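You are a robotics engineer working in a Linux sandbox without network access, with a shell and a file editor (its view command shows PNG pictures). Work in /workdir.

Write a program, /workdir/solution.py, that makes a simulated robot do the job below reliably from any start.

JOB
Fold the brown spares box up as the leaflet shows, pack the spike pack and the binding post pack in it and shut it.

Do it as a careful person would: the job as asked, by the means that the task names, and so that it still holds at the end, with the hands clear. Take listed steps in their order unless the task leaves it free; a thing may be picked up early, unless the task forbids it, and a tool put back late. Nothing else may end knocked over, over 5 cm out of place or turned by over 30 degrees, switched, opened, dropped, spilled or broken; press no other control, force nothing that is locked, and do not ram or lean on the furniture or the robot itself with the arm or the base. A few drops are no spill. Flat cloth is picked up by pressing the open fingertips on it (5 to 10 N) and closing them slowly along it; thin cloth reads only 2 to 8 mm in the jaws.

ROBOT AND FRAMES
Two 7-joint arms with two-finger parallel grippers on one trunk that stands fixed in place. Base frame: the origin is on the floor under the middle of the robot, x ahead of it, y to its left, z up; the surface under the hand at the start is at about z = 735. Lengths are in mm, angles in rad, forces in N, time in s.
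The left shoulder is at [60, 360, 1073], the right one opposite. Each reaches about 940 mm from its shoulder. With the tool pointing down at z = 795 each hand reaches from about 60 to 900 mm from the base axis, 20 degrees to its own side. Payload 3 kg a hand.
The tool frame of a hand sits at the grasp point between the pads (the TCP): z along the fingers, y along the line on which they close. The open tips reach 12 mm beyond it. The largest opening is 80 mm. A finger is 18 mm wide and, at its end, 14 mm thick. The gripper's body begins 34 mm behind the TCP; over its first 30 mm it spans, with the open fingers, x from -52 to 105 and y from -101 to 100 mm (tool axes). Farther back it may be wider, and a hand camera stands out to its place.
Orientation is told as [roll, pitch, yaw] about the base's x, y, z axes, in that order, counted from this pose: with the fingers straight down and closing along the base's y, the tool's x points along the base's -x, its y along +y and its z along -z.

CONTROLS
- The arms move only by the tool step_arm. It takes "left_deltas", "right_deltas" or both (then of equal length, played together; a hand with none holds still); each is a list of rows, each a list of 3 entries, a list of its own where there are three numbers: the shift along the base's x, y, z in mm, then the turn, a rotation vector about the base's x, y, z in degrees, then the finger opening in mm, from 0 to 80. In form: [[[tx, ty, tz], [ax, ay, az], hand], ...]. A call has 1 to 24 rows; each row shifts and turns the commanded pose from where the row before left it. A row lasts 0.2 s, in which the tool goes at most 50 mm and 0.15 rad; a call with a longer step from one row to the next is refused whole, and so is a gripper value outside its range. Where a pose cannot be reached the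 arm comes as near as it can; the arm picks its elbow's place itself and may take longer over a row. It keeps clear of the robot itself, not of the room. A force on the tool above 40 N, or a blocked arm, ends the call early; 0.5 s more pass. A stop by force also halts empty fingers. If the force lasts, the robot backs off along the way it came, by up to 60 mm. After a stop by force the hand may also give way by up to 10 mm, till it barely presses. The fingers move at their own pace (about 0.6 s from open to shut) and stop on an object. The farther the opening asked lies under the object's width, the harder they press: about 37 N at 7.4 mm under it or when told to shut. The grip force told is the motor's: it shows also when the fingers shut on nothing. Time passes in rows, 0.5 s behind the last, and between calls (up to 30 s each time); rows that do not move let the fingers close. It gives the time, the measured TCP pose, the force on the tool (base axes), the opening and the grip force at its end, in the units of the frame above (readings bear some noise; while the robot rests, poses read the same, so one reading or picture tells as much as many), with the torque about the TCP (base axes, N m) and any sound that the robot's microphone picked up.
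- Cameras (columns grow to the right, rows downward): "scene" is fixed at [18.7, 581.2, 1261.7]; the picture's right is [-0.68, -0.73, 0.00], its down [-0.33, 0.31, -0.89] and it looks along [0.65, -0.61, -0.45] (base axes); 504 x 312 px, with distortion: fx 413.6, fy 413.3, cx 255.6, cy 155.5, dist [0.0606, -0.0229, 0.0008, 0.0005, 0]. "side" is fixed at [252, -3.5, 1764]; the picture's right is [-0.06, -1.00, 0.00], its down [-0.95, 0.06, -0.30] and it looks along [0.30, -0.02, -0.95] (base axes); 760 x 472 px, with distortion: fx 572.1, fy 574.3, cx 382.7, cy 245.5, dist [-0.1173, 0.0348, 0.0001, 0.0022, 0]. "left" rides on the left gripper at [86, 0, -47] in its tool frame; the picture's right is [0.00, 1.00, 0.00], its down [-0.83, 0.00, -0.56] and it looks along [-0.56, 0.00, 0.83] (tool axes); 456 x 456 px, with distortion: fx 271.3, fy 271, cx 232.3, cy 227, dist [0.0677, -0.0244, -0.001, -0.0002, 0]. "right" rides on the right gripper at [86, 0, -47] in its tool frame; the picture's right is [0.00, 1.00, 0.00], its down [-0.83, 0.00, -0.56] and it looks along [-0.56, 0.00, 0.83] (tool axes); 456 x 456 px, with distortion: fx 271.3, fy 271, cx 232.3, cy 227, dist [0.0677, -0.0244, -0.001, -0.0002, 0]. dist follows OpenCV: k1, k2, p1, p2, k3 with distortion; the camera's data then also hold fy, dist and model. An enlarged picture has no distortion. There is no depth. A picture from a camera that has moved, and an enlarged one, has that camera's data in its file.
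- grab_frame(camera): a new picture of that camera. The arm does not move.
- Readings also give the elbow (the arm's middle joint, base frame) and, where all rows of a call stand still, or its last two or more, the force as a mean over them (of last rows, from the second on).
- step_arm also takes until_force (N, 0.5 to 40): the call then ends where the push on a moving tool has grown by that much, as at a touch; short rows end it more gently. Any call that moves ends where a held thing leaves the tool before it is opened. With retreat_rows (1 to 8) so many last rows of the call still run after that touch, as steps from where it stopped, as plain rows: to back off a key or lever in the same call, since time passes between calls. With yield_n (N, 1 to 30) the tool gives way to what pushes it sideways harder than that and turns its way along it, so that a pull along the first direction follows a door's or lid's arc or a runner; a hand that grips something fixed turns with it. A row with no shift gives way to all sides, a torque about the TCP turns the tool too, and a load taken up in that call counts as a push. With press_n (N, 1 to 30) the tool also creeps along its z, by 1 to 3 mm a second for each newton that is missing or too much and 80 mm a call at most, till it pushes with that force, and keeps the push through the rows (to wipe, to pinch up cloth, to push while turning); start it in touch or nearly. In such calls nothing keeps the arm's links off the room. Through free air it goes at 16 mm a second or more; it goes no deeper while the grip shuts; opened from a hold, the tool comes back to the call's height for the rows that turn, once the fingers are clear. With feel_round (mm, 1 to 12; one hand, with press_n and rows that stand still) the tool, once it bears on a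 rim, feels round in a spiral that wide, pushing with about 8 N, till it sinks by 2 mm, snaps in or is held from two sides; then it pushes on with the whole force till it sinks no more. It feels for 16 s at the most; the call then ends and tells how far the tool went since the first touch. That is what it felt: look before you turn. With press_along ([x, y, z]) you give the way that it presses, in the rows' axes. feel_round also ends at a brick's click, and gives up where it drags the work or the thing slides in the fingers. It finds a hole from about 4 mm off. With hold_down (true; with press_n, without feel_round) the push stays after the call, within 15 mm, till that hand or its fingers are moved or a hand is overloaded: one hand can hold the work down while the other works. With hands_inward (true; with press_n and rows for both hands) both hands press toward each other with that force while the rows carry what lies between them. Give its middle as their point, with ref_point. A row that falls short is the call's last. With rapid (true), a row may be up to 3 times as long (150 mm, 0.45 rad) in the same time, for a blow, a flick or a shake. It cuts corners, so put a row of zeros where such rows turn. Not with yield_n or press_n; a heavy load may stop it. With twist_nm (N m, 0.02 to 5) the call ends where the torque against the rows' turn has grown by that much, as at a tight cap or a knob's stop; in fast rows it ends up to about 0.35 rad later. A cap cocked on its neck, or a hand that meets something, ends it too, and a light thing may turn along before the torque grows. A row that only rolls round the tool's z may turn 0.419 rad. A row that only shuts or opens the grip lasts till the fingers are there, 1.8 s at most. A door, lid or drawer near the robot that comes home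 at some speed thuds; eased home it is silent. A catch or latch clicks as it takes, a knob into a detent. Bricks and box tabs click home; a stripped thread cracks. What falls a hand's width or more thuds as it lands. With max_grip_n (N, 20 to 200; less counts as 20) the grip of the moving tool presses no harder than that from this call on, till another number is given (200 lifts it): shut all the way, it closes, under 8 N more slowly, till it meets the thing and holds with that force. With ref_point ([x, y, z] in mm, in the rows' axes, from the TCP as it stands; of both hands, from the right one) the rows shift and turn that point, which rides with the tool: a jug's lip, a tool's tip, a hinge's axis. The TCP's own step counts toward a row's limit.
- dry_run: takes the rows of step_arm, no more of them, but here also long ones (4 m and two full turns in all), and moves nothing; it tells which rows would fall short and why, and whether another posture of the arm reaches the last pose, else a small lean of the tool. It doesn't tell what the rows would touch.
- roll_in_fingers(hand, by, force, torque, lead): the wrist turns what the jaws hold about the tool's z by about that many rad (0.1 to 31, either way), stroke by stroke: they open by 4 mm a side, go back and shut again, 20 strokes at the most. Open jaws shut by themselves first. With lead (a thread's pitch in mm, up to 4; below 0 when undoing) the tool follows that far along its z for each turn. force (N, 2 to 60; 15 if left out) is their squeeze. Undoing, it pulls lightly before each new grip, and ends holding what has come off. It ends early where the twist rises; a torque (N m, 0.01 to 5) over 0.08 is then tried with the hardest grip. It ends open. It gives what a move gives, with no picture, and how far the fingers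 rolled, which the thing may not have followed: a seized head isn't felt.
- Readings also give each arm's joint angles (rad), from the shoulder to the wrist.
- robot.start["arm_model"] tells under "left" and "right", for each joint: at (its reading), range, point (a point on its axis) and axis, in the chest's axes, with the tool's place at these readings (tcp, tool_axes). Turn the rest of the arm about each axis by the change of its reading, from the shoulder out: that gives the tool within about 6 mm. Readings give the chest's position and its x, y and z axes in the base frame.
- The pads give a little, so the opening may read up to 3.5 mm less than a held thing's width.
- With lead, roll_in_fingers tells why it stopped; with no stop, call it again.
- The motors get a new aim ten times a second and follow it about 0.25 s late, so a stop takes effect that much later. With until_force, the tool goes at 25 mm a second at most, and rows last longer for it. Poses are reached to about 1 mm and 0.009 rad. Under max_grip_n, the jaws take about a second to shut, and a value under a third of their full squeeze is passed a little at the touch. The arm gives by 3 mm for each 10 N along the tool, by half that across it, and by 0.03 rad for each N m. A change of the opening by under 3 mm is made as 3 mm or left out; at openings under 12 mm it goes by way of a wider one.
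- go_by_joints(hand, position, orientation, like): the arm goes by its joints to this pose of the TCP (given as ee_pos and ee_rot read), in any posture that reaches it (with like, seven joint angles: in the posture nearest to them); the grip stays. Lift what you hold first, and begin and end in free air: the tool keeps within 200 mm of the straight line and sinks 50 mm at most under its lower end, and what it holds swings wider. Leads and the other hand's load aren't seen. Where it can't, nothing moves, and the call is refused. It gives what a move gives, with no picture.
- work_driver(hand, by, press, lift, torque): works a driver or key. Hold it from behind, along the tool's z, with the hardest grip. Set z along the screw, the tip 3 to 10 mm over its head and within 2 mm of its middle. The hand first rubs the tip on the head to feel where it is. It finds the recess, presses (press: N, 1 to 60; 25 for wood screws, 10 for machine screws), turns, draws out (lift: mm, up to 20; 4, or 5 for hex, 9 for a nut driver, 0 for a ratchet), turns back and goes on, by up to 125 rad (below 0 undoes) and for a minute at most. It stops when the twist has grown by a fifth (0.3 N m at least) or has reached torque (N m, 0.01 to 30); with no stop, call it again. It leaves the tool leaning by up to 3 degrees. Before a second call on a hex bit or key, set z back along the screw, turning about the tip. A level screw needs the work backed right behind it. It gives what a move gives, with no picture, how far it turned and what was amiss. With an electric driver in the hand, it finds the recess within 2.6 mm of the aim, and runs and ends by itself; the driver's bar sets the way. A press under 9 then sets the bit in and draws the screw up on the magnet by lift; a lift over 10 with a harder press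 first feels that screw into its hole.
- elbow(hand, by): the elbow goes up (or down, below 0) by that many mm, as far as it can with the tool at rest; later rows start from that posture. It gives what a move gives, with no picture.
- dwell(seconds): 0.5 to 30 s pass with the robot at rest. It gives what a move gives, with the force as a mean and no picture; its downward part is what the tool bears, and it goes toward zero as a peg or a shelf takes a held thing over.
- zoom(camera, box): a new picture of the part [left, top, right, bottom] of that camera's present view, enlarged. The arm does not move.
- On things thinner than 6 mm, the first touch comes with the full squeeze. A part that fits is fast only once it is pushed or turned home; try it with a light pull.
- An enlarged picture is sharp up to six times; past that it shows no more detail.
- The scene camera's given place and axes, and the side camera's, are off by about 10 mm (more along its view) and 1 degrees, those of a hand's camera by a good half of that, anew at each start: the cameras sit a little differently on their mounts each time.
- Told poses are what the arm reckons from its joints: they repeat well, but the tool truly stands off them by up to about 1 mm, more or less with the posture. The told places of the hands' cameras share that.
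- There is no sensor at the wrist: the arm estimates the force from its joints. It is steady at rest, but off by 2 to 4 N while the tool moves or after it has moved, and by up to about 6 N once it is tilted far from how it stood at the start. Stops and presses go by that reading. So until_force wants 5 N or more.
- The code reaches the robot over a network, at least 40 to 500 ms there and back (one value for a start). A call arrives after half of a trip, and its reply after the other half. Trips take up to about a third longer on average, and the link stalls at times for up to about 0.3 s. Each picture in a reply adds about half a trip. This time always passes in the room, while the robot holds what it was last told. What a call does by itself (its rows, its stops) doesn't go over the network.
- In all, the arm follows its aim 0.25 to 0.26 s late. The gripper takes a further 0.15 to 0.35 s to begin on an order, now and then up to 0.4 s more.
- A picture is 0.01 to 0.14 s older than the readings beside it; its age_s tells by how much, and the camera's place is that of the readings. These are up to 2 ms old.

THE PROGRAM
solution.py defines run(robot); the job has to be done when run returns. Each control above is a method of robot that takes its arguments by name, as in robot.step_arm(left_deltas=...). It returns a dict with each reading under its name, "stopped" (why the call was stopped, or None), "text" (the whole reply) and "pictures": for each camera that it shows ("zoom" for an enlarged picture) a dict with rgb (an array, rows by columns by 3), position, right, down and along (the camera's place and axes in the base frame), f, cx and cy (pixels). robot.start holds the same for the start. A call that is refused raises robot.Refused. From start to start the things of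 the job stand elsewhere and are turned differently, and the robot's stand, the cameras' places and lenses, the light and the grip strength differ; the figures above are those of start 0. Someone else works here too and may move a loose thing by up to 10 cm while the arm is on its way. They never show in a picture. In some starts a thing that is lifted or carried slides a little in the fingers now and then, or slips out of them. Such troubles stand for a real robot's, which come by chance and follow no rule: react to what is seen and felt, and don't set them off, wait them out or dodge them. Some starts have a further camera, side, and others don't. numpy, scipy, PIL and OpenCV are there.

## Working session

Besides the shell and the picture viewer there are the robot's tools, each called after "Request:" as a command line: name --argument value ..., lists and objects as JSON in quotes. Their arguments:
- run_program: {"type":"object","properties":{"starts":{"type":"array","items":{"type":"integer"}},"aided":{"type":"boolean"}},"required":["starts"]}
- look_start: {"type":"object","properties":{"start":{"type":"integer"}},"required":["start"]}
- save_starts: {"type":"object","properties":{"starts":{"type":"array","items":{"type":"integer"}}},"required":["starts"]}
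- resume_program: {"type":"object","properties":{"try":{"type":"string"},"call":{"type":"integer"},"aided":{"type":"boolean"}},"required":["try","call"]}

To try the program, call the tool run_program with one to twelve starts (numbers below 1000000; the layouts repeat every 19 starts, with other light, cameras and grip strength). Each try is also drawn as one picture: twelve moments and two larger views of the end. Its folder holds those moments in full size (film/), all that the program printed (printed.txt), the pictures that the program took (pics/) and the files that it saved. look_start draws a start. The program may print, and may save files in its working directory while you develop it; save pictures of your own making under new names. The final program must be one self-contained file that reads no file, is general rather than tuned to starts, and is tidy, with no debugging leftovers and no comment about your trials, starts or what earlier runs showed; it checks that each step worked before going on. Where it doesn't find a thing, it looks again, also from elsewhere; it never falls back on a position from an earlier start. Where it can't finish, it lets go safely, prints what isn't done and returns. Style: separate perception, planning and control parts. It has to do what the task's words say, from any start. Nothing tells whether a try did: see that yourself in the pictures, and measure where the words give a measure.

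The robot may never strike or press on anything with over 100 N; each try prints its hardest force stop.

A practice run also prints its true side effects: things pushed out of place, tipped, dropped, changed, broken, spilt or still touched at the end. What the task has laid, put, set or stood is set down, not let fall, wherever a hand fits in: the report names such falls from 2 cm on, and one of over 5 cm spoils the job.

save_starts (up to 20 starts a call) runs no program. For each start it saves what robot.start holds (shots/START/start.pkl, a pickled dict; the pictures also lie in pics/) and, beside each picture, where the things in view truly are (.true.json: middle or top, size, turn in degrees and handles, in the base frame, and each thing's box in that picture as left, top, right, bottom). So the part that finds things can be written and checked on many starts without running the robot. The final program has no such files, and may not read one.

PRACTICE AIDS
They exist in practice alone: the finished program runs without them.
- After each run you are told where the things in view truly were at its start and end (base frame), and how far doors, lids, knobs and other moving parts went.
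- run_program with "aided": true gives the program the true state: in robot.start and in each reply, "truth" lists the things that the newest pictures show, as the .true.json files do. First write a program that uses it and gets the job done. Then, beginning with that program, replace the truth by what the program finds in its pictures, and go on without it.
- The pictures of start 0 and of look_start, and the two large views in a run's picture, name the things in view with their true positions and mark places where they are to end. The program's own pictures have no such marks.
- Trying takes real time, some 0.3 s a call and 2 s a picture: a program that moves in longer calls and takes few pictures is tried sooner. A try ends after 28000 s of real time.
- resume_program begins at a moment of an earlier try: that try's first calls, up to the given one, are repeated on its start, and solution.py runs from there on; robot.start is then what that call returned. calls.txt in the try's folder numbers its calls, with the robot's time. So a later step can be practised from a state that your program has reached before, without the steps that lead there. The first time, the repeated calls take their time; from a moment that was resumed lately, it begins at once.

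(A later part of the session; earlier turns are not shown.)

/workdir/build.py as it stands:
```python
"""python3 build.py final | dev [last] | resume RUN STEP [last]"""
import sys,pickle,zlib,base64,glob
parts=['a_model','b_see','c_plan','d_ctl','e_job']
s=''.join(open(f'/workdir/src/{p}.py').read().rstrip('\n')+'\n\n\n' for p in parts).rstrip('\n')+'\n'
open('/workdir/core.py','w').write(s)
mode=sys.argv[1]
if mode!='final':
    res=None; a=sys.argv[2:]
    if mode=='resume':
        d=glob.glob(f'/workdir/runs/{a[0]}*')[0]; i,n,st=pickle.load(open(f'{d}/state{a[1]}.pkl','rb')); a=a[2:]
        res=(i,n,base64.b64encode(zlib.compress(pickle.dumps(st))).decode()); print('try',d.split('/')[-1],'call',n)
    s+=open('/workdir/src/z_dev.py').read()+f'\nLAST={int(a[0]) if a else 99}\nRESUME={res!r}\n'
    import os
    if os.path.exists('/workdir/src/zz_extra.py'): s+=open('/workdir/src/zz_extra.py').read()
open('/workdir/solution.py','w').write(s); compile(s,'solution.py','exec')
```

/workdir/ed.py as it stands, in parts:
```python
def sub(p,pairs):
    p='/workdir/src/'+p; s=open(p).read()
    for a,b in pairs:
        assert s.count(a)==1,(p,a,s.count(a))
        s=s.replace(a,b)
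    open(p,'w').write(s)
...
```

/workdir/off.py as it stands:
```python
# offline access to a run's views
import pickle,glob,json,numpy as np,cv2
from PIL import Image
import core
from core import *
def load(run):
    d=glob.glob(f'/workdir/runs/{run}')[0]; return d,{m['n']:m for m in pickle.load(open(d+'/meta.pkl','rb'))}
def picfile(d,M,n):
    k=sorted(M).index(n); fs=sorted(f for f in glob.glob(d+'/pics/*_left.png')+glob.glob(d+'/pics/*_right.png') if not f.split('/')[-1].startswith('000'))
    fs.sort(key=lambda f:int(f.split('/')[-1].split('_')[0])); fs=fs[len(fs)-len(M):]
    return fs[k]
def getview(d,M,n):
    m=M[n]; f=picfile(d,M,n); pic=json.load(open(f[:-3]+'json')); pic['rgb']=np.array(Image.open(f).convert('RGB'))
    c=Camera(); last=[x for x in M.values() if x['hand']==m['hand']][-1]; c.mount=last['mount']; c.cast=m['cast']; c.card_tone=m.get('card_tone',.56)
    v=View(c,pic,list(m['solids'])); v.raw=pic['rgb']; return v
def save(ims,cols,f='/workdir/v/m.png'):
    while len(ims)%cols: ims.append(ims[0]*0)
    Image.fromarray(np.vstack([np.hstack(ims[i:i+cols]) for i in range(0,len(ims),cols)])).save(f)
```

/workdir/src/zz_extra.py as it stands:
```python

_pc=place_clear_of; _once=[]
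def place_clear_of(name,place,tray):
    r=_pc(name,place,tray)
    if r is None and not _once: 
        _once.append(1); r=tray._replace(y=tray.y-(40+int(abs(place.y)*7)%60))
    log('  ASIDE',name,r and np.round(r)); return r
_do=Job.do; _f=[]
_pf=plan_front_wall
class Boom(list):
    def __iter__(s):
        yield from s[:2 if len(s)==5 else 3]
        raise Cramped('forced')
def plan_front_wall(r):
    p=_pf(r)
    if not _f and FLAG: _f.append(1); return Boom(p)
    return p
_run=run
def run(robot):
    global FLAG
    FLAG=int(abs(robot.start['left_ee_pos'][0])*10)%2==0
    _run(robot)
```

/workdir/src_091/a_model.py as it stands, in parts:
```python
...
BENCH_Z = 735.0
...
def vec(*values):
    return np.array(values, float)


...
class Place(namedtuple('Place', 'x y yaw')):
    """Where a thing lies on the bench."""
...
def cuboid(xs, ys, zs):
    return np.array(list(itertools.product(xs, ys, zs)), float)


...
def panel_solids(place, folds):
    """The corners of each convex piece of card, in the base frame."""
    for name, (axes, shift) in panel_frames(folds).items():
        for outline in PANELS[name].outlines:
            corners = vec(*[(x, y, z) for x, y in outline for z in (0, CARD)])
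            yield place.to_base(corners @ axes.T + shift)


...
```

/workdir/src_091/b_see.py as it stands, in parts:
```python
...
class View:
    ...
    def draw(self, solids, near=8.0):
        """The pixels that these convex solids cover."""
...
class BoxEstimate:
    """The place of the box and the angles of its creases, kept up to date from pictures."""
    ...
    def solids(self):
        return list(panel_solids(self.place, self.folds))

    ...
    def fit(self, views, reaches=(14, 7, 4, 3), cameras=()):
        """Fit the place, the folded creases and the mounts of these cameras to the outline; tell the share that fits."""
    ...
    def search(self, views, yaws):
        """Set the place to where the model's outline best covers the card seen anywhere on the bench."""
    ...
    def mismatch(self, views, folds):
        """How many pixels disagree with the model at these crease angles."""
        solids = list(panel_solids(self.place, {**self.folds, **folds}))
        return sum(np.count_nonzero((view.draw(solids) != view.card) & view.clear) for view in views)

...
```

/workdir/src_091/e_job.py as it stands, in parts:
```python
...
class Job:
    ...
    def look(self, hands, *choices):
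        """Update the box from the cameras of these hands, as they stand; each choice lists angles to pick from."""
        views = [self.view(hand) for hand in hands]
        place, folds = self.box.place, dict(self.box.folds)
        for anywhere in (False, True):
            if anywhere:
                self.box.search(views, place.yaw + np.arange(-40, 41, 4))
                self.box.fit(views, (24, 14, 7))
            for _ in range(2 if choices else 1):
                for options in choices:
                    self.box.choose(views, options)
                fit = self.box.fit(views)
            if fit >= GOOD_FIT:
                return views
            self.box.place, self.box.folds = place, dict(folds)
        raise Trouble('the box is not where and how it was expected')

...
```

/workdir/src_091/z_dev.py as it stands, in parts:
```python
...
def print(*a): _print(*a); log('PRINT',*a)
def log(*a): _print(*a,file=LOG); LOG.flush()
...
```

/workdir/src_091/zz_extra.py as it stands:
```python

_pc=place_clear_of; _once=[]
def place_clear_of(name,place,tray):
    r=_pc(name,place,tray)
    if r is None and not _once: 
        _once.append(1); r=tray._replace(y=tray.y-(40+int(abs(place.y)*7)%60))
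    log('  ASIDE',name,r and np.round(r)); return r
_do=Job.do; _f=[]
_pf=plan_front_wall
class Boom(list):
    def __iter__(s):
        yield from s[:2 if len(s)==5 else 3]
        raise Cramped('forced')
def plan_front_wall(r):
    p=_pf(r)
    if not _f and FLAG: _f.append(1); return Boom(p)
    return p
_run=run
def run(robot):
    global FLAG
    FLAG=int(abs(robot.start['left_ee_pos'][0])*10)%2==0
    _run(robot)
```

```bash
cd /workdir; cat src/b_see.py; cat src/a_model.py
```

```text
# ======================================================================== perception

MAP_CELL = 4.0
MAP_X = np.arange(200.0, 1000.0, MAP_CELL)
MAP_Y = np.arange(-720.0, 620.0, MAP_CELL)


def hand_solids(opening, with_camera):
    """Boxes that cover a hand and its wrist, in the tool frame."""
    half = opening / 2
    solids = [cuboid((-33, 33), (-103, 103), (-115, -33)), cuboid((-54, -24), (-22, 22), (-80, -41)),
              cuboid((-62, 62), (-62, 62), (-330, -115))]
    for sign in (1, -1):
        solids += [cuboid((-12, 12), (sign * (half - 2), sign * (half + 18)), (-8, TIP + 2)),
                   cuboid((-13, 13), (sign * (half - 2), sign * (half + 30)), (-35, -8))]
    return solids + ([cuboid((30, 108), (-24, 24), (-115, -31))] if with_camera else [])


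class Camera:
    """What is learned about a hand camera: the error of its mount, the colour of grey in it and how warm card looks."""

    def __init__(self):
        self.mount = np.zeros(6)
        self.cast = None
        self.card_tone = 0.55

    def learn_cast(self, views):
        """The bench is the least warm of the large plain areas."""
        tones = np.vstack([view.tones[view.clear & (view.rgb[..., 1] > 50)] for view in views])
        plain = tones[np.abs(tones[:, 1]) < 0.3]
        self.cast = np.percentile(plain, 8, axis=0)
        for _ in range(3):
            self.cast = np.median(plain[np.abs(plain[:, 1] - self.cast[1]) < 0.06], axis=0)

    def learn_colours(self, views, box_solids):
        self.learn_cast(views)
        tones = np.concatenate([view.tones[view.clear & view.draw(box_solids), 1] for view in views])
        if len(tones):
            self.card_tone = float(np.clip(np.median(tones) - self.cast[1], 0.4, 0.65))
        for view in views:
            view.classify()


class View:
    """One picture of a hand camera, freed of distortion and split into colours."""

    def __init__(self, camera, picture, robot_solids):
        self.camera = camera
        self.focal = vec(picture['f'], picture.get('fy', picture['f']))
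        self.centre = vec(picture['cx'], picture['cy'])
        self.told_position = np.asarray(picture['position'], float)
        self.told_axes = np.column_stack([picture['right'], picture['down'], picture['along']])
        self.shape = picture['rgb'].shape[:2]
        matrix = vec((self.focal[0], 0, self.centre[0]), (0, self.focal[1], self.centre[1]), (0, 0, 1))
        maps = cv2.initUndistortRectifyMap(matrix, np.asarray(picture.get('dist', np.zeros(5)), float), None,
                                           matrix, self.shape[::-1], cv2.CV_32FC1)
        self.rgb = cv2.remap(picture['rgb'].astype(np.float32), *maps, cv2.INTER_LINEAR)
        logs = np.log(cv2.GaussianBlur(self.rgb, (0, 0), 0.7) + 4)
        self.tones = logs[..., :1] - logs[..., 1:]
        inside = (maps[0] > 1) & (maps[0] < self.shape[1] - 2) & (maps[1] > 1) & (maps[1] < self.shape[0] - 2)
        self.clear = inside & ~self.draw(robot_solids)
        if camera.cast is None:
            camera.learn_cast([self])
        self.classify()

    def classify(self):
        redness, tone = np.moveaxis(self.tones - self.camera.cast, 2, 0)
        self.warmth = self.rgb[..., 0] - self.rgb[..., 2] * math.exp(self.camera.cast[1])
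        self.card = (tone > 0.71 * self.camera.card_tone) & (redness < np.minimum(0.6 * tone + 0.1, 1.0))
        self.bench = (np.abs(tone) < 0.15) & (np.abs(redness) < 0.1) & self.clear
        self.pack = {'binding post pack': (redness > np.clip(0.7 * tone, 0.45, 1.1)) & self.clear,
                     'spike pack': (redness < -0.3) & (tone < 0.3 + redness / 2) & self.clear}

    def pose(self, mount=None):
        mount = self.camera.mount if mount is None else mount
        return (self.told_position + self.told_axes @ mount[:3],
                self.told_axes @ cv2.Rodrigues(np.radians(mount[3:]))[0])

    def local(self, points, mount=None):
        position, axes = self.pose(mount)
        return (points - position) @ axes

    def pixels(self, local):
        return self.centre + self.focal * local[..., :2] / np.maximum(local[..., 2:], 1.0)

    def project(self, points, mount=None):
        return self.pixels(self.local(points, mount))

    def on_level(self, pixels, z):
        """Where the rays through these pixels meet a level plane."""
        position, axes = self.pose()
        rays = np.column_stack([(pixels - self.centre) / self.focal, np.ones(len(pixels))]) @ axes.T
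        return position + rays * ((z - position[2]) / np.minimum(rays[:, 2:], -1e-3))

    def draw(self, solids, near=8.0):
        """The pixels that these convex solids cover."""
        mask = np.zeros(self.shape, np.uint8)
        for solid in solids:
            local = self.local(solid)
            front, behind = local[local[:, 2] > near], local[local[:, 2] <= near]
            if len(front) == 0:
                continue
            cuts = [a + (b - a) * (near - a[2]) / (b[2] - a[2]) for a in front for b in behind]
            pixels = self.pixels(np.vstack([front] + cuts))
            cv2.fillConvexPoly(mask, cv2.convexHull(np.round(pixels * 16).astype(np.int32)), 1, shift=4)
        return mask > 0

    @staticmethod
    def sample(image, pixels):
        pixels = pixels.astype(np.float32)
        return cv2.remap(image.astype(np.float32), pixels[..., 0], pixels[..., 1], cv2.INTER_LINEAR)

    def from_above(self, mask):
        """A mask laid onto the map of the bench; rows go along x."""
        cells = np.stack(np.meshgrid(MAP_X, MAP_Y, [BENCH_Z], indexing='ij'), axis=-1)[:, :, 0]
        local = self.local(cells)
        return (self.sample(mask, self.pixels(local)) > 0.5) & (local[..., 2] > 20)


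Matches = namedtuple('Matches', 'view which normal pixel expected')


def match_outline(view, place, folds, reach):
    """Find the edge of the card near each point of the outline that the model shows in this view."""
    which = np.arange(len(RIM_POINT))
    axes, shifts = rim_frames(place, folds, which)
    points = turned(axes, RIM_POINT) + shifts
    sight = view.pose()[0] - points
    cut, face = turned(axes, RIM_CUT), turned(axes, RIM_FACE)
    local = view.local(points)
    pixel = view.pixels(local)
    tangent = view.project(points + turned(axes, RIM_ALONG)) - pixel
    length = np.linalg.norm(tangent, axis=1) + 1e-9
    normal = np.column_stack([tangent[:, 1], -tangent[:, 0]]) / length[:, None]
    normal *= np.sign(np.sum(normal * (view.project(points + cut + face) - pixel), axis=1))[:, None]
    on_outline = (np.sum(sight * cut, axis=1) > 0) != (np.sum(sight * face, axis=1) > 0)
    keep = on_outline & (local[:, 2] > 30) & (length > 0.25) & np.all((pixel > 4) & (pixel < view.shape[0] - 5), axis=1)
    which, pixel, normal = which[keep], pixel[keep], normal[keep]
    if len(which) == 0:
        return Matches(view, which, normal, pixel, 0)

    def profile(image, steps):
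        return view.sample(image, pixel[:, None] + normal[:, None] * np.asarray(steps, float)[:, None])

    covered = view.draw(panel_solids(place, folds))
    keep = ((profile(covered, (2, 3, 4, 5)).max(axis=1) < 0.5) & (profile(covered, (-3, -2)).min(axis=1) > 0.5)
            & (profile(view.clear, (-4, 0, 4)).min(axis=1) > 0.9))
    steps = np.arange(-reach - 3, reach + 4)
    card, warmth, clear = (profile(image, steps) for image in (view.card, view.warmth, view.clear))
    at = np.arange(3, len(steps) - 3)
    is_edge = ((card[:, at - 2] > 0.5) & (card[:, at - 3] > 0.5) & (card[:, at + 2] < 0.5) & (card[:, at + 3] < 0.5)
               & (clear[:, at + 3] > 0.9))
    drop = np.where(is_edge, warmth[:, at - 1] - warmth[:, at + 1], 0) / (1 + (steps[at] / (1.5 * reach)) ** 2)
    best = at[drop.argmax(axis=1)]
    window = np.take_along_axis(warmth, best[:, None] + np.arange(-3, 4), axis=1)
    inner, outer = window[:, :2].mean(axis=1), window[:, -2:].mean(axis=1)
    share = np.clip((window[:, 2:5] - outer[:, None]) / np.maximum(inner - outer, 1)[:, None], -0.1, 1.1)
    offset = steps[best] + share.sum(axis=1) - 1.5
    found = keep & (drop.max(axis=1) > 0) & (inner - outer > 6)
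    return Matches(view, which[found], normal[found], (pixel + normal * offset[:, None])[found], int(keep.sum()))


class BoxEstimate:
    """The place of the box and the angles of its creases, kept up to date from pictures."""

    def __init__(self):
        self.place = None
        self.folds = dict.fromkeys(PANELS, 0.0)
        self.doubt = dict.fromkeys(PANELS, 0.0)

    def solids(self):
        return list(panel_solids(self.place, self.folds))

    def expect(self, name, angle, doubt=3.0):
        self.folds[name], self.doubt[name] = angle, doubt

    def trust(self, doubt):
        """The creases folded so far have been measured and will stay much as they are."""
        self.doubt = {name: min(old, doubt) for name, old in self.doubt.items()}

    def fit(self, views, reaches=(14, 7, 4, 3), cameras=()):
        """Fit the place, the folded creases and the mounts of these cameras to the outline; tell the share that fits."""
        loose = [name for name in PANELS if self.doubt[name] > 0]
        prior = vec(*self.place, *[self.folds[name] for name in loose], *[0] * 6 * len(cameras))
        spread = vec(30, 30, 10, *[self.doubt[name] for name in loose], *(6, 6, 8, 0.8, 0.8, 0.8) * len(cameras))
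        state = np.concatenate([prior[:3 + len(loose)]] + [camera.mount for camera in cameras])

        def unpack(x):
            mounts = dict(zip(cameras, x[3 + len(loose):].reshape(-1, 6)))
            return Place(*x[:3]), {**self.folds, **dict(zip(loose, x[3:]))}, mounts

        def misses(x):
            place, folds, mounts = unpack(x)
            return np.concatenate([np.sum(m.normal * (m.view.project(rim_points(place, folds, m.which),
                                                                     mounts.get(m.view.camera)) - m.pixel), axis=1)
                                   for m in matches])

        for reach in reaches:
            matches = [match_outline(view, *unpack(state)[:2], reach) for view in views]
            if sum(len(m.which) for m in matches) < 25:
                return 0.0
            for scale in (reach / 2, reach / 4, reach / 6):
                miss = misses(state)
                slopes = np.column_stack([(misses(state + 0.01 * e) - miss) / 0.01 for e in np.eye(len(state))])
                weighted = slopes.T / (1 + (miss / scale) ** 2)
                state = state - np.linalg.solve(weighted @ slopes + np.diag(spread ** -2.0),
                                                weighted @ miss + (state - prior) / spread ** 2)
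            for camera, mount in unpack(state)[2].items():
                camera.mount = mount
        self.place, self.folds, _ = unpack(state)
        return float(np.sum(np.abs(misses(state)) < 1.2) / max(sum(m.expected for m in matches), 60))

    def search(self, views, yaws):
        """Set the place to where the model's outline best covers the card seen anywhere on the bench."""
        card = np.any([view.from_above(view.card & view.clear) for view in views], axis=0)
        other = np.any([view.from_above(~view.card & view.clear) for view in views], axis=0)
        seen = np.where(other, -1, card).astype(np.float32)
        eye = np.mean([view.pose()[0] for view in views], axis=0)
        here = self.place or Place(eye[0], eye[1], 0)
        half, best = 105, -np.inf
        for yaw in yaws:
            shape = np.zeros((2 * half + 1,) * 2, np.uint8)
            for solid in panel_solids(here._replace(yaw=yaw), self.folds):
                shadow = eye + (solid - eye) * (eye[2] - BENCH_Z) / np.maximum(eye[2] - solid[:, 2:], 30)
                cells = (shadow - here.origin)[:, 1::-1] / MAP_CELL + half
                cv2.fillConvexPoly(shape, cv2.convexHull(np.round(cells).astype(np.int32)), 1)
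            pattern = 2.0 * shape - cv2.dilate(shape, np.ones((13, 13), np.uint8))
            score = cv2.filter2D(seen, -1, pattern.astype(np.float32), borderType=cv2.BORDER_CONSTANT)
            if score.max() > best:
                best = score.max()
                i, j = np.unravel_index(score.argmax(), score.shape)
                self.place = Place(MAP_X[i], MAP_Y[j], yaw)

    def mismatch(self, views, folds):
        """How many pixels disagree with the model at these crease angles."""
        solids = list(panel_solids(self.place, {**self.folds, **folds}))
        return sum(np.count_nonzero((view.draw(solids) != view.card) & view.clear) for view in views)

    def choose(self, views, options):
        """Take that set of crease angles which explains the pictures best."""
        self.folds.update(min(options, key=lambda folds: self.mismatch(views, folds)))


Sighting = namedtuple('Sighting', 'place miss')


def patches(mask, gaps):
    """The pixels of each sizeable patch of a mask, with gaps of each of these widths bridged in turn."""
    found = {}
    for gap in gaps:
        count, labels = cv2.connectedComponents(cv2.dilate(mask, np.ones((int(gap) | 1,) * 2, np.uint8)))
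        for label in range(1, count):
            pixels = np.argwhere((labels == label) & (mask > 0))[:, ::-1].astype(float)
            found[(len(pixels), *pixels[0])] = pixels
    return [pixels for pixels in found.values() if len(pixels) >= 80]


def find_pack(view, name, floor=0.0):
    """Where a pack lies flat, this high over the bench, and by how many mm its outline misses; None if not seen."""
    length, width, height = PACK_SIZE[name]
    corners = cuboid((-length / 2, length / 2), (-width / 2, width / 2), (floor, floor + height))
    directions = vec(*[(cos(a), sin(a)) for a in range(0, 360, 10)]).T
    mask = cv2.morphologyEx(view.pack[name].astype(np.uint8), cv2.MORPH_OPEN, np.ones((2, 2), np.uint8), anchor=(0, 0))
    mask &= view.pack[name]
    label_widths = vec(14, 21, 30) * view.focal[0] / (view.pose()[0][2] - BENCH_Z - height)
    found = []
    for pixels in patches(mask, label_widths):
        reach = (pixels @ directions).max(axis=0)
        x, y, _ = view.on_level(pixels.mean(axis=0, keepdims=True), BENCH_Z + floor + height)[0]

        def misses(place):
            return (view.project(Place(*place).to_base(corners)) @ directions).max(axis=0) - reach

        fit = min((least_squares(misses, (x, y, yaw), loss='soft_l1') for yaw in (0, 45, 90, 135)),
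                  key=lambda result: result.cost)
        place = Place(*fit.x[:2], wrap(fit.x[2], 180))
        miss = np.mean(np.abs(fit.fun)) * math.dist(view.pose()[0], place.origin) / view.focal[0]
        covered = view.draw([place.to_base(corners)])
        if miss < 7.5 and np.mean(mask[covered]) > 0.35 and np.mean(view.clear[covered]) > 0.97:
            found.append(Sighting(place, float(miss)))
    return min(found, key=lambda item: item.miss, default=None)


class Bench:
    """The front edge of the bench, and the things on it that are neither the box nor a pack."""

    def __init__(self, views, box_solids):
        bare = np.any([view.from_above(view.bench) for view in views], axis=0)
        seen = np.any([view.from_above(view.clear & ~view.card) for view in views], axis=0)
        middle = np.abs(MAP_Y) < 400
        share = bare[:, middle].sum(axis=1) / np.maximum(seen[:, middle].sum(axis=1), 30)
        span = 12
        rises = [share[i:i + span].mean() - share[max(i - span, 0):i].mean() for i in range(1, len(share) - span)]
        self.edge = float(MAP_X[1 + int(np.argmax(rises))] - MAP_CELL / 2)
        covered = np.zeros_like(bare)
        for view in views:
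            known = view.draw(box_solids) | np.any(list(view.pack.values()), axis=0)
            known = cv2.dilate(known.astype(np.uint8), np.ones((21, 21), np.uint8)) > 0
            covered |= view.from_above(view.clear & ~view.bench & ~known)
        things = covered & ~bare & (MAP_X > self.edge + 20)[:, None]
        things = cv2.morphologyEx(things.astype(np.uint8), cv2.MORPH_OPEN, np.ones((4, 4), np.uint8))
        self.distance = cv2.distanceTransform(1 - things, cv2.DIST_L2, 5) * MAP_CELL

    def room(self, points):
        """How far each of these points is from the nearest thing."""
        cells = np.round((points - (MAP_X[0], MAP_Y[0])) / MAP_CELL).astype(int)
        return self.distance[tuple(np.clip(cells, 0, np.array(self.distance.shape) - 1).T)]
"""Fold the brown spares box up, pack the spike pack and the binding post pack in it, and shut it.

Parts: geometry, the model of the box, perception (hand cameras), planning (poses and paths),
control (rows for the arms) and the job (steps, each checked by a look or by feel).

Box frame: origin in the middle of the box's floor, on the bench; Y toward the front wall, Z up.
Lengths are in mm, angles in degrees, forces in N.
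"""
import itertools
import math
import re
from collections import namedtuple
from contextlib import suppress
from functools import partial

import cv2
import numpy as np
from scipy.optimize import least_squares
from scipy.spatial.transform import Rotation

# ======================================================================== geometry

HANDS = ('left', 'right')
BENCH_Z = 735.0
SHOULDER = {'left': (60.0, 360.0), 'right': (60.0, -360.0)}
DOWN = np.diag([-1.0, 1.0, -1.0])
UP = np.array([0.0, 0.0, 1.0])
TIP = 12.0
FINGER_HALF_WIDTH = 9.0


def vec(*values):
    return np.array(values, float)


def sin(degrees):
    return math.sin(math.radians(degrees))


def cos(degrees):
    return math.cos(math.radians(degrees))


def wrap(degrees, period=360.0):
    return (degrees + period / 2) % period - period / 2


def rot(axis, degrees):
    axis = np.eye(3)['xyz'.index(axis)] if isinstance(axis, str) else np.asarray(axis, float)
    return cv2.Rodrigues(axis / np.linalg.norm(axis) * math.radians(degrees))[0]


Pose = namedtuple('Pose', 'position axes grip', defaults=(None, None, None))


class Place(namedtuple('Place', 'x y yaw')):
    """Where a thing lies on the bench."""

    @property
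    def axes(self):
        return rot('z', self.yaw)

    @property
    def origin(self):
        return vec(self.x, self.y, BENCH_Z)

    def to_base(self, points):
        return np.asarray(points, float) @ self.axes.T + self.origin

    def from_base(self, points):
        return (np.asarray(points, float) - self.origin) @ self.axes

    def carry(self, pose):
        """A tool pose that is given in this frame, in the base frame."""
        return Pose(None if pose.position is None else self.to_base(pose.position),
                    None if pose.axes is None else self.axes @ pose.axes, pose.grip)

    def toward(self, other, share):
        return Place(*(vec(*self) + share * (vec(*other) - vec(*self))))


BASE = Place(0.0, 0.0, 0.0)


def rectangle(x0, x1, y0, y1):
    return [(x0, y0), (x1, y0), (x1, y1), (x0, y1)]


def cuboid(xs, ys, zs):
    return np.array(list(itertools.product(xs, ys, zs)), float)


# ======================================================================== the box and the packs

CARD = 3.0
SIDE_X, FRONT_Y, BACK_Y, EAR_Y, WING_X = 91.5, 86.7, -86.0, 83.0, 87.0
WALL, WALL_TOP, INNER_WALL, LID, FLAP, WING = 51.3, 7.0, 48.3, 163.0, 43.0, 43.6
LID_Y = -137.0
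FLAP_Y = LID_Y - LID
PACK_SIZE = {'spike pack': (70.0, 44.0, 22.0), 'binding post pack': (78.0, 48.0, 22.0)}

Panel = namedtuple('Panel', 'parent hinge outward outlines')


def side_name(sx):
    return 'far side' if sx > 0 else 'near side'


def ear_name(sx, sy):
    return ('far' if sx > 0 else 'near') + (' front ear' if sy > 0 else ' back ear')


def wing_name(sx):
    return 'far wing' if sx > 0 else 'near wing'


def make_panels():
    """The flat blank: convex outlines, each panel hinged on one that is listed before it.

    The floor is hinged on the bench, so that the tray can be tipped onto its back wall."""
    top_y = FRONT_Y + WALL
    inner_y = top_y + WALL_TOP
    end_y = inner_y + INNER_WALL
    panels = {
        'floor': Panel('bench', (0, BACK_Y), (0, 1), [rectangle(-SIDE_X, SIDE_X, BACK_Y, FRONT_Y)]),
        'front wall': Panel('floor', (0, FRONT_Y), (0, 1), [rectangle(-93, 93, FRONT_Y, top_y)]),
        'wall top': Panel('front wall', (0, top_y), (0, 1), [rectangle(-89, 89, top_y, inner_y)]),
        'inner wall': Panel('wall top', (0, inner_y), (0, 1), [rectangle(-86, 86, inner_y, end_y),
                                                               rectangle(34, 67, end_y, end_y + 3),
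                                                               rectangle(-67, -34, end_y, end_y + 3)]),
        'back wall': Panel('floor', (0, BACK_Y), (0, -1), [rectangle(-92, 92, LID_Y, BACK_Y)]),
        'lid': Panel('back wall', (0, LID_Y), (0, -1), [rectangle(-88, 88, FLAP_Y, LID_Y)]),
        'flap': Panel('lid', (0, FLAP_Y), (0, -1),
                      [[(-82.5, FLAP_Y), (82.5, FLAP_Y), (70.5, FLAP_Y - FLAP), (-70.5, FLAP_Y - FLAP)]]),
    }
    ear = [(95, EAR_Y), (140.5, EAR_Y), (140.5, 122), (131.5, 143), (95, 143)]
    wing = [(WING_X, -145), (97, -147), (105, -152), (114, -163), (123, -177), (WING_X + WING, -192),
            (WING_X + WING, -279), (WING_X, -295)]
    for sx in (1, -1):
        panels[side_name(sx)] = Panel('floor', (sx * SIDE_X, 0), (sx, 0),
                                      [rectangle(sx * SIDE_X, sx * (SIDE_X + WALL), -84, 84)])
        panels[wing_name(sx)] = Panel('lid', (sx * WING_X, 0), (sx, 0), [[(sx * x, y) for x, y in wing]])
        for sy in (1, -1):
            panels[ear_name(sx, sy)] = Panel(side_name(sx), (0, sy * EAR_Y), (0, sy),
                                             [[(sx * x, sy * y) for x, y in ear]])
    return panels


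PANELS = make_panels()


def panel_frames(folds):
    """For each panel the turn and shift that take it from the flat blank to these crease angles."""
    frames = {}
    for name, panel in PANELS.items():
        turn = rot((panel.outward[1], -panel.outward[0], 0), folds[name])
        hinge = vec(*panel.hinge, CARD / 2)
        axes, shift = frames.get(panel.parent, (np.eye(3), np.zeros(3)))
        frames[name] = (axes @ turn, axes @ (hinge - turn @ hinge) + shift)
    return frames


def panel_solids(place, folds):
    """The corners of each convex piece of card, in the base frame."""
    for name, (axes, shift) in panel_frames(folds).items():
        for outline in PANELS[name].outlines:
            corners = vec(*[(x, y, z) for x, y in outline for z in (0, CARD)])
            yield place.to_base(corners @ axes.T + shift)


def make_rim_samples(spacing=4.0):
    """Points on both rims of every panel: panel number, point, direction of the rim, the two faces' normals."""
    rows = []
    for number, panel in enumerate(PANELS.values()):
        for outline in panel.outlines:
            corners = vec(*[(x, y, 0) for x, y in outline])
            for a, b in zip(corners, np.roll(corners, -1, axis=0)):
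                length = np.linalg.norm(b - a)
                along = (b - a) / length
                cut = np.cross(along, UP)
                cut *= np.sign(cut @ (a - corners.mean(axis=0)))
                for s, face in itertools.product(np.arange(3.0, length - 2.9, spacing), (0, 1)):
                    rows.append((number, a + s * along + face * CARD * UP, along, cut, (2 * face - 1) * UP))
    return [np.array(column) for column in zip(*rows)]


RIM_PANEL, RIM_POINT, RIM_ALONG, RIM_CUT, RIM_FACE = make_rim_samples()


def rim_frames(place, folds, which):
    """The turn and shift, into the base frame, of the rim samples with these numbers."""
    frames = panel_frames(folds)
    axes = place.axes @ np.array([frames[name][0] for name in PANELS])
    shifts = place.to_base([frames[name][1] for name in PANELS])
    return axes[RIM_PANEL[which]], shifts[RIM_PANEL[which]]


def turned(axes, vectors):
    return np.einsum('nij,nj->ni', axes, vectors)


def rim_points(place, folds, which):
    axes, shifts = rim_frames(place, folds, which)
    return turned(axes, RIM_POINT[which]) + shifts
```

```bash
cd /workdir; python3 - <<'E'
from off import *
d,M=load('091_start412')
for n in sorted(M):
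    m=M[n]
    if 120<n<200:
        print(n,m['hand'],m['place'],{k:round(v) for k,v in m['folds'].items() if 'ear' in k or 'side' in k}, {k:round(v) for k,v in m['tf'].items() if 'ear' in k or 'side' in k})
E
cat src/z_dev.py
```

```text
127 left (np.float64(585.2019043611399), np.float64(-15.070672012211695), np.float64(0.5166108768483741)) {'far side': 88, 'far front ear': -22, 'far back ear': 85, 'near side': 88, 'near wing': 0, 'near front ear': -35, 'near back ear': 86} {'far side': 88, 'near side': 88, 'far front ear': -23, 'near front ear': -35, 'far back ear': 89, 'near back ear': 88, 'near wing': 0}
138 left (np.float64(586.0024379489458), np.float64(-14.825443671674579), np.float64(0.47545803287701605)) {'far side': 89, 'far front ear': 86, 'far back ear': 85, 'near side': 88, 'near wing': 0, 'near front ear': -35, 'near back ear': 86} {'far side': 87, 'near side': 88, 'far front ear': 86, 'near front ear': -35, 'far back ear': 89, 'near back ear': 88, 'near wing': 0}
140 left (np.float64(585.6443576255829), np.float64(-15.27742316443105), np.float64(0.6222986928392101)) {'far side': 87, 'far front ear': 86, 'far back ear': 85, 'near side': 88, 'near wing': 0, 'near front ear': -35, 'near back ear': 86} {'far side': 87, 'near side': 88, 'far front ear': 86, 'near front ear': -35, 'far back ear': 89, 'near back ear': 88, 'near wing': 0}
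151 left (np.float64(586.1360407660687), np.float64(-15.929579115517328), np.float64(0.6578444132978396)) {'far side': 87, 'far front ear': 86, 'far back ear': 85, 'near side': 88, 'near wing': 0, 'near front ear': 86, 'near back ear': 86} {'far side': 87, 'near side': 87, 'far front ear': 86, 'near front ear': 87, 'far back ear': 89, 'near back ear': 88, 'near wing': 0}
153 left (np.float64(585.9622843963487), np.float64(-15.203476984158607), np.float64(0.5948082914728678)) {'far side': 87, 'far front ear': 86, 'far back ear': 85, 'near side': 87, 'near wing': 0, 'near front ear': -40, 'near back ear': 86} {'far side': 87, 'near side': 87, 'far front ear': 86, 'near front ear': 87, 'far back ear': 89, 'near back ear': 88, 'near wing': 0}
164 left (np.float64(586.2206307529854), np.float64(-15.904980102084775), np.float64(0.6654165443288125)) {'far side': 87, 'far front ear': 86, 'far back ear': 85, 'near side': 88, 'near wing': 0, 'near front ear': 86, 'near back ear': 86} {'far side': 87, 'near side': 86, 'far front ear': 86, 'near front ear': 87, 'far back ear': 89, 'near back ear': 88, 'near wing': 0}
166 left (np.float64(586.174669539083), np.float64(-15.10710518876492), np.float64(0.6129528412392081)) {'far side': 87, 'far front ear': 85, 'far back ear': 85, 'near side': 86, 'near wing': 0, 'near front ear': -40, 'near back ear': 86} {'far side': 87, 'near side': 86, 'far front ear': 86, 'near front ear': 87, 'far back ear': 89, 'near back ear': 88, 'near wing': 0}
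177 left (np.float64(586.1347393021687), np.float64(-15.748725559348355), np.float64(0.6431271451571768)) {'far side': 87, 'far front ear': 85, 'far back ear': 85, 'near side': 87, 'near wing': 0, 'near front ear': 86, 'near back ear': 86} {'far side': 87, 'near side': 85, 'far front ear': 86, 'near front ear': 87, 'far back ear': 89, 'near back ear': 88, 'near wing': 0}
179 left (np.float64(586.2471876194797), np.float64(-15.353592966867947), np.float64(0.6323062795550342)) {'far side': 87, 'far front ear': 85, 'far back ear': 85, 'near side': 85, 'near wing': 0, 'near front ear': -40, 'near back ear': 86} {'far side': 87, 'near side': 85, 'far front ear': 86, 'near front ear': 87, 'far back ear': 89, 'near back ear': 88, 'near wing': 0}
190 left (np.float64(585.8938779010429), np.float64(-15.854957592090926), np.float64(0.669150346941391)) {'far side': 87, 'far front ear': 85, 'far back ear': 85, 'near side': 85, 'near wing': 0, 'near front ear': 86, 'near back ear': 86} {'far side': 87, 'near side': 85, 'far front ear': 86, 'near front ear': 87, 'far back ear': 89, 'near back ear': 88, 'near wing': 0}
192 left (np.float64(586.0338910566063), np.float64(-15.320283210330533), np.float64(0.6501410859101564)) {'far side': 87, 'far front ear': 85, 'far back ear': 85, 'near side': 85, 'near wing': 0, 'near front ear': -40, 'near back ear': 86} {'far side': 87, 'near side': 85, 'far front ear': 86, 'near front ear': 87, 'far back ear': 89, 'near back ear': 88, 'near wing': 0}


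# ======================================================================== DEV HARNESS
import pickle, base64, time, traceback
SH={'left side':'far side','right side':'near side','left front ear':'far front ear','right front ear':'near front ear','left back ear':'far back ear','right back ear':'near back ear','front wall':'front wall','wall top':'wall top','inner wall':'inner wall','back wall':'back wall','lid':'lid','lid flap':'flap','left lid wing':'far wing','right lid wing':'near wing'}
AB={'far side':'FS','near side':'NS','far front ear':'FF','near front ear':'NF','far back ear':'FB','near back ear':'NB','front wall':'FW','wall top':'WT','inner wall':'IW','back wall':'BW','lid':'LID','flap':'FL','far wing':'FWG','near wing':'NWG'}
PIV={'far side':(91.5,0),'near side':(-91.5,0),'front wall':(0,86.7),'back wall':(0,-86),'lid':(0,-137),'flap':(0,-300),'wall top':(0,138),'inner wall':(0,145),'far wing':(87,-220),'near wing':(-87,-220)}
_print=print
LOG=open('log.txt','w'); JL=open('joints.txt','w'); TX=open('texts.txt','w')
def print(*a): _print(*a); log('PRINT',*a)
def log(*a): _print(*a,file=LOG); LOG.flush()
class Spy:
    def __init__(s,r,n0): s.r=r; s.Refused=r.Refused; s.n=n0; s.T={}; s.fresh=set(); s.start=r.start; s.job=None; s.clock=0; s.tilt={}; s.note(r.start)
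    def note(s,r):
        s.fresh=set(); s.clock=r.get('clock',s.clock)
        for t in r.get('truth') or []:
            k=t['name'].replace('brown spares box ',''); k=SH.get(k,k); s.T[k]=t; s.fresh.add(k)
    def true_place(s):
        T=s.T
        if 'brown spares box' not in T: return None
        tipped=T['brown spares box']['centre'][2]>742
        a,w=([],[]) if tipped else ([(0,0.3)],[T['brown spares box']['centre'][:2]])
        for k,p in PIV.items():
            if k in s.fresh and T[k]['pivot'][2]<(750 if tipped else 738.5) and (not tipped or p[1]<0): a.append(p); w.append(T[k]['pivot'][:2])
        if tipped and len(a)<3: return getattr(s,'last_place',None) if 'last_place' in s.__dict__ else None
        a=np.array(a,float); w=np.array(w,float); da=a-a.mean(0); dw=w-w.mean(0); y0=T['brown spares box']['yaw']-180
        H=np.array([np.sum(da*dw),np.sum(da[:,0]*dw[:,1]-da[:,1]*dw[:,0])])+(0 if tipped else 1e4)*vec(cos(y0),sin(y0))
        yaw=math.degrees(math.atan2(H[1],H[0]))
        s.last_place=Place(*(w.mean(0)-rot('z',yaw)[:2,:2]@a.mean(0)),yaw); return s.last_place
    def ang(s): return ' '.join(f"{AB[k]}{'=' if k in s.fresh else '~'}{s.T[k]['now']:.0f}" for k in AB if k in s.T and abs(s.T[k]['now'])>1.5)
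    def __getattr__(s,name):
        f=getattr(s.r,name)
        def g(**k):
            r=f(**k); s.n+=1; s.note(r)
            if name in('step_arm','dwell','elbow','go_by_joints'):
                p=s.true_place() or s.job.box.place or BASE; out=f'[{s.n}] {r["clock"]:.0f}s'
                for h in HANDS:
                    if h+'_deltas' in k or name!='step_arm':
                        R=Rotation.from_euler('xyz',r[h+'_ee_rot']).as_matrix()@DOWN
                        q=p.from_base(vec(*r[h+'_ee_pos'])+R[:,2]*12); F=p.axes.T@vec(*r[h+'_force'])
                        out+=' %s(%.0f,%.0f,%.1f) F%.0f,%.0f,%.0f w%.0f g%.0f'%(h[0].upper(),*q,*F,r[h+'_opening'],r[h+'_grasp_force'])
                        s.tilt[h]=(math.degrees(math.asin(R[2,1])),float(vec(*r[h+'_torque'])@R[:,0]))
                log('   ',out,'|',s.ang(),'| box %.0f %.0f %.1f'%p,*(['z%.0f'%zb,'hz%.1f'%(s.T.get('back wall',{}).get('pivot',[0,0,736])[2]-736.5)] if (zb:=s.T.get('brown spares box',{}).get('centre',[0,0,0])[2]-736)>1.5 else []))
                for ln in r['text'].split('\n'):
                    if re.search('stopped|heard|out of reach|short|clear of|near as|other arm|limit of|joint limit',ln) and 'stops so far' not in ln: log('    !!',ln[:200])
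                JL.write(f"{s.n} "+' '.join(h[0]+str(r[h+'_elbow'])+str(r[h+'_joint angles']) for h in HANDS)+'\n'); JL.flush()
                TX.write(f"==== {s.n}\n"+r['text']+'\n'); TX.flush()
            return r
        return g
class DevJob(Job):
    def __init__(s,r): super().__init__(r); s.spy=r; r.job=s; s.meta=[]
    def view(s,hand):
        v=super().view(hand); v.n=s.spy.n
        s.meta.append(dict(n=s.spy.n,hand=hand,solids=np.array(list(s.arms.solids(hand))),mount=s.cameras[hand].mount.copy(),cast=s.cameras[hand].cast,card_tone=s.cameras[hand].card_tone,place=s.box.place and tuple(s.box.place),folds=dict(s.box.folds),doubt=dict(s.box.doubt),true=s.spy.true_place() and tuple(s.spy.true_place()),tf={k:s.spy.T[k]['now'] for k in AB if k in s.spy.T},packs={k:(*s.spy.T[k]['centre'],s.spy.T[k]['yaw']) for k in PACK_SIZE if k in s.spy.T}))
        return v
    def report(s,tag):
        t=s.spy.true_place(); p=s.box.place
        e='err %.1f %.1f %.1f'%(p.x-t.x,p.y-t.y,p.yaw-t.yaw) if t and p else ''
        fo=' '.join(f"{AB[k]}{s.box.folds[k]:.0f}"+(f"/{s.spy.T[k]['now']:.0f}" if k in s.spy.T else '') for k in AB if s.box.doubt[k]>0)+(' TILT%.0f'%s.box.folds['floor'] if s.box.folds['floor'] else '')
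        log(f'  [{s.spy.n}] {tag} at %.0f %.0f %.1f'%(p or BASE),e,'q',' '.join('%.2f'%q for q in QS),fo); QS.clear()
    def look(s,hands,*c):
        try: return super().look(hands,*c)
        finally: s.report('LOOK '+''.join(h[0] for h in hands))
    def see_pack(s,v,name):
        f=super().see_pack(v,name); t=s.spy.T.get(name)
        if f: log('    pack',v.n,name[:5],np.round(f[0]),'miss %.1f'%f[1],t and (t['centre'],wrap(t['yaw'],180)))
        return f
QS=[]
_fit=BoxEstimate.fit
def fit(self,*a,**k):
    q=_fit(self,*a,**k); QS.append(q); return q
BoxEstimate.fit=fit
def get_state(j): return dict(cams={h:(c.mount,c.cast,c.card_tone) for h,c in j.cameras.items()},place=j.box.place and tuple(j.box.place),folds=j.box.folds,doubt=j.box.doubt,bench=j.bench and (j.bench.edge,np.minimum(j.bench.distance,250).astype(np.uint8)),packs={k:tuple(v) for k,v in j.packs.items()},holding={h:(v if isinstance(v,str) else tuple(v)) for h,v in j.holding.items()},aim={h:tuple(v) for h,v in j.arms.aim.items()},T=j.spy.T,fs=j.front_states)
def set_state(j,d):
    for h,(m,c,*t) in d['cams'].items(): j.cameras[h].mount,j.cameras[h].cast,j.cameras[h].card_tone=m,c,(t or [.56])[0]
    j.front_states=d.get('fs',j.front_states)
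    j.box.place=Place(*d['place']); j.box.folds={'floor':0.0,**d['folds']}; j.box.doubt={'floor':0.0,**d['doubt']}
    j.bench=Bench.__new__(Bench); j.bench.edge,j.bench.distance=d['bench'][0],d['bench'][1].astype(float)
    j.packs={k:Place(*v) for k,v in d['packs'].items()}; j.holding={h:(v if isinstance(v,str) else Hold(*v)) for h,v in d['holding'].items()}
    j.arms.aim={h:Pose(*v) for h,v in d['aim'].items()}; j.spy.T={**d['T'],**j.spy.T}
def run(robot):
    import zlib
    first,n0=(RESUME[0],RESUME[1]) if RESUME else (0,0)
    spy=Spy(robot,n0)
    if 'left_ee_pos' not in spy.start: spy.start=robot.dwell(seconds=.5); spy.n+=1
    job=DevJob(spy)
    if RESUME: set_state(job,pickle.loads(zlib.decompress(base64.b64decode(RESUME[2]))))
    steps=job.steps()
    try:
        for i,(name,step) in enumerate(steps):
            if i<first: continue
            if i>LAST: break
            if i: pickle.dump((i,spy.n,get_state(job)),open(f'state{i}.pkl','wb'))
            log(f'==== {i} {name} call {spy.n}'); step(); job.report('end of step')
            if i==0 and not RESUME: log('  edge',job.bench.edge,'mounts',[c.mount.round(1) for c in job.cameras.values()],'tray',job.work_place())
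        else: print('DONE',spy.clock); job.back_off()
    except (Trouble,robot.Refused) as e:
        print(f'FAILED in {i} {name}: {e}'[:200]); job.back_off()
    except Exception:
        print(traceback.format_exc()[-700:])
    finally: pickle.dump(job.meta,open('meta.pkl','wb'))
```

```bash
cd /workdir; rm src/zz_extra.py; python3 build.py final; python3 - <<'E'
from off import *
d,M=load('091_start412')
v=getview(d,M,151); m=M[151]
b=BoxEstimate(); b.place=Place(*m['place']); b.folds=dict(m['folds']); b.doubt=dict(m['doubt'])
ims=[]
for a in (86,-40,-20,0,20): print(a,b.mismatch([v],{'near front ear':a}))
ims.append(v.raw)
for a in (86,-40):
    sol=list(panel_solids(b.place,{**b.folds,'near front ear':a}))
    dr=v.draw(sol)
    im=np.zeros((*v.shape,3),np.uint8); im[...,0]=dr*255; im[...,1]=v.card*255; im[...,2]=(~v.clear)*160
    ims.append(im)
save(ims,3)
E
```

```text
86 16263
-40 14626
-20 15890
0 17269
20 16627
```

View /workdir/v/m.png

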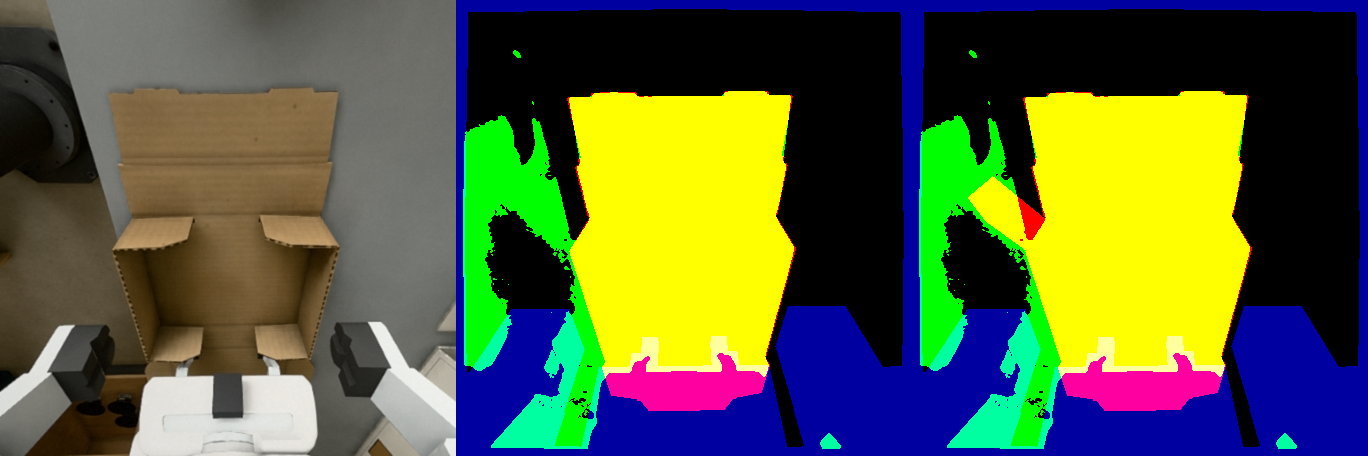

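```bash
cd /workdir; python3 - <<'E'
from ed import *
sub('b_see.py',[('''    def pose(self, mount=None):
        mount = self.camera.mount''','''    def ignore_brown_floor(self, bench_edge, box_solids):
        """Card cannot be made out against a floor of its own colour."""
        floor = self.clear & ~self.draw([cuboid((bench_edge, 2000), (-2000, 2000), (BENCH_Z,))])
        bare = floor & ~self.draw(box_solids)
        if np.count_nonzero(self.card & bare) > 0.15 * np.count_nonzero(bare) + 500:
            self.clear &= ~(self.card & floor)

    def pose(self, mount=None):
        mount = self.camera.mount''')])
sub('e_job.py',[('''        views = [self.view(hand) for hand in hands]
        place, folds =''','''        views = [self.view(hand) for hand in hands]
        for view in views:
            view.ignore_brown_floor(self.bench.edge, self.box.solids())
        place, folds =''')])
E
python3 build.py final
ls runs | tail -40; nproc
cat > bf.py <<'E'
from off import *
import sys,re,copy
from multiprocessing import Pool
def one(run):
    try: d,M=load(run)
    except Exception as e: return []
    t=re.search(r'edge ([\d.]+)',open(d+'/log.txt').read())
    if not t: return []
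    edge=float(t[1]); out=[]
    for n,m in M.items():
        if not m['place'] or not m['true'] or n<14: continue
        try: v=getview(d,M,n)
        except Exception: continue
        def mk():
            b=BoxEstimate(); b.place=Place(*m['place']); b.folds=dict(m['folds']); b.doubt=dict(m['doubt']); return b
        c0=v.clear.copy(); b=mk(); v.ignore_brown_floor(edge,b.solids())
        if (c0==v.clear).all(): continue
        q1=b.fit([v]); e1=vec(*b.place)-m['true']
        c1=v.clear; v.clear=c0; b=mk(); q0=b.fit([v]); e0=vec(*b.place)-m['true']
        out.append(f"{run} {n} {m['hand'][0]} px {int((c0!=c1).sum())} q {q0:.2f}->{q1:.2f} e {e0.round(1)} -> {e1.round(1)}")
    return out
if __name__=='__main__':
    runs=[r.split('/')[-1] for p in sys.argv[1:] for r in sorted(glob.glob(f'/workdir/runs/{p}*'))]
    with Pool(4) as p:
        for o in p.imap(one,runs):
            for l in o: print(l)
E
time python3 bf.py 091 > v/bf.txt; wc -l v/bf.txt; cut -d' ' -f1 v/bf.txt | uniq -c; grep start412 v/bf.txt | head -40
```

```text
087_start290
087_start300
088_start269
088_start270
088_start271
088_start290
088_start304
088_start308
088_start309
088_start310
088_start312
088_start313
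089_start400
089_start401
089_start402
089_start403
089_start404
089_start405
089_start406
089_start407
089_start408
089_start409
089_start410
089_start414
090_start403
090_start405
090_start407
090_start408
091_start411
091_start412
091_start413
091_start415
091_start416
091_start417
091_start418
091_start419
091_start422
091_start423
091_start424
091_start427
2
293 v/bf.txt
     37 091_start411
     28 091_start412
     32 091_start413
     14 091_start415
      5 091_start416
     10 091_start417
     24 091_start418
     24 091_start419
     28 091_start422
     36 091_start423
     30 091_start424
     25 091_start427
091_start412 28 l px 13012 q 0.89->0.95 e [-0.2 -0.3 -0.3] -> [-0.2 -0.3 -0.3]
091_start412 29 r px 14291 q 0.95->0.94 e [-0.3  0.4 -0.3] -> [-0.2  0.4 -0.3]
091_start412 31 l px 13588 q 0.88->0.90 e [-0.3 -0.3 -0.3] -> [-0.4 -0.3 -0.3]
091_start412 32 r px 8601 q 0.94->0.97 e [-0.9  1.1 -0.3] -> [-0.7  1.1 -0.3]
091_start412 41 l px 17492 q 0.78->0.95 e [-0.3  0.2 -0.3] -> [-0.4  0.2 -0.3]
091_start412 42 r px 18818 q 0.91->0.94 e [-0.6  0.3 -0.2] -> [-0.8  0.2 -0.2]
091_start412 44 l px 10400 q 0.85->0.91 e [-0.3 -0.1 -0.3] -> [-0.2 -0.1 -0.3]
091_start412 69 r px 18907 q 0.86->0.87 e [-0.1 -0.  -0.4] -> [-0.  -0.1 -0.4]
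091_start412 71 r px 27084 q 0.94->0.40 e [-1.   0.3 -0.1] -> [0.3 0.8 0.2]
091_start412 80 r px 31123 q 0.96->0.00 e [-0.7 -0.1 -0.2] -> [-1.7  0.4 -0.4]
091_start412 91 r px 17019 q 0.78->0.85 e [-0.2  0.  -0.3] -> [ 0.1  0.1 -0.4]
091_start412 104 r px 16780 q 0.91->0.98 e [-0.4 -0.  -0.3] -> [-0.3 -0.1 -0.3]
091_start412 106 r px 21858 q 0.89->0.91 e [-0.1  1.  -0.1] -> [-0.1  0.8 -0. ]
091_start412 117 r px 15867 q 0.94->0.95 e [-0.4  0.5 -0.2] -> [-0.4  0.4 -0.2]
091_start412 119 r px 6731 q 0.85->0.93 e [-0.7  0.6 -0.3] -> [-0.7  0.5 -0.3]
091_start412 138 l px 16369 q 0.69->0.93 e [-0.3  0.2 -0.2] -> [-0.3  0.2 -0.2]
091_start412 140 l px 23233 q 0.96->0.96 e [ 0.1 -0.4 -0.2] -> [ 0.1 -0.4 -0.1]
091_start412 151 l px 16412 q 0.76->0.93 e [-0.1  0.2 -0.3] -> [-0.2  0.2 -0.3]
091_start412 153 l px 22018 q 0.79->0.75 e [-0.  -0.4 -0.3] -> [ 0.  -0.4 -0.2]
091_start412 164 l px 16599 q 0.76->0.94 e [-0.   0.3 -0.3] -> [-0.1  0.3 -0.3]
091_start412 166 l px 22956 q 0.75->0.75 e [-0.2 -0.2 -0.3] -> [-0.3 -0.3 -0.4]
091_start412 177 l px 16485 q 0.76->0.93 e [ 0.1  0.1 -0.3] -> [-0.   0.1 -0.3]
091_start412 179 l px 21951 q 0.70->0.66 e [-0.4 -0.4 -0.3] -> [-1.1 -0.5 -0.5]
091_start412 190 l px 16402 q 0.77->0.93 e [-0.2  0.1 -0.3] -> [-0.3  0.1 -0.3]
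091_start412 192 l px 22428 q 0.73->0.71 e [-0.6 -0.4 -0.3] -> [-0.7 -0.5 -0.5]
091_start412 203 l px 16289 q 0.77->0.94 e [-0.1 -0.1 -0.3] -> [-0.1 -0.1 -0.3]
091_start412 205 l px 22538 q 0.75->0.74 e [-0.4 -0.5 -0.3] -> [-0.6 -0.6 -0.4]
091_start412 216 l px 16675 q 0.76->0.93 e [-0.2  0.  -0.3] -> [-0.3  0.1 -0.3]
real	0m27.616s
user	0m51.969s
sys	0m1.025s
```

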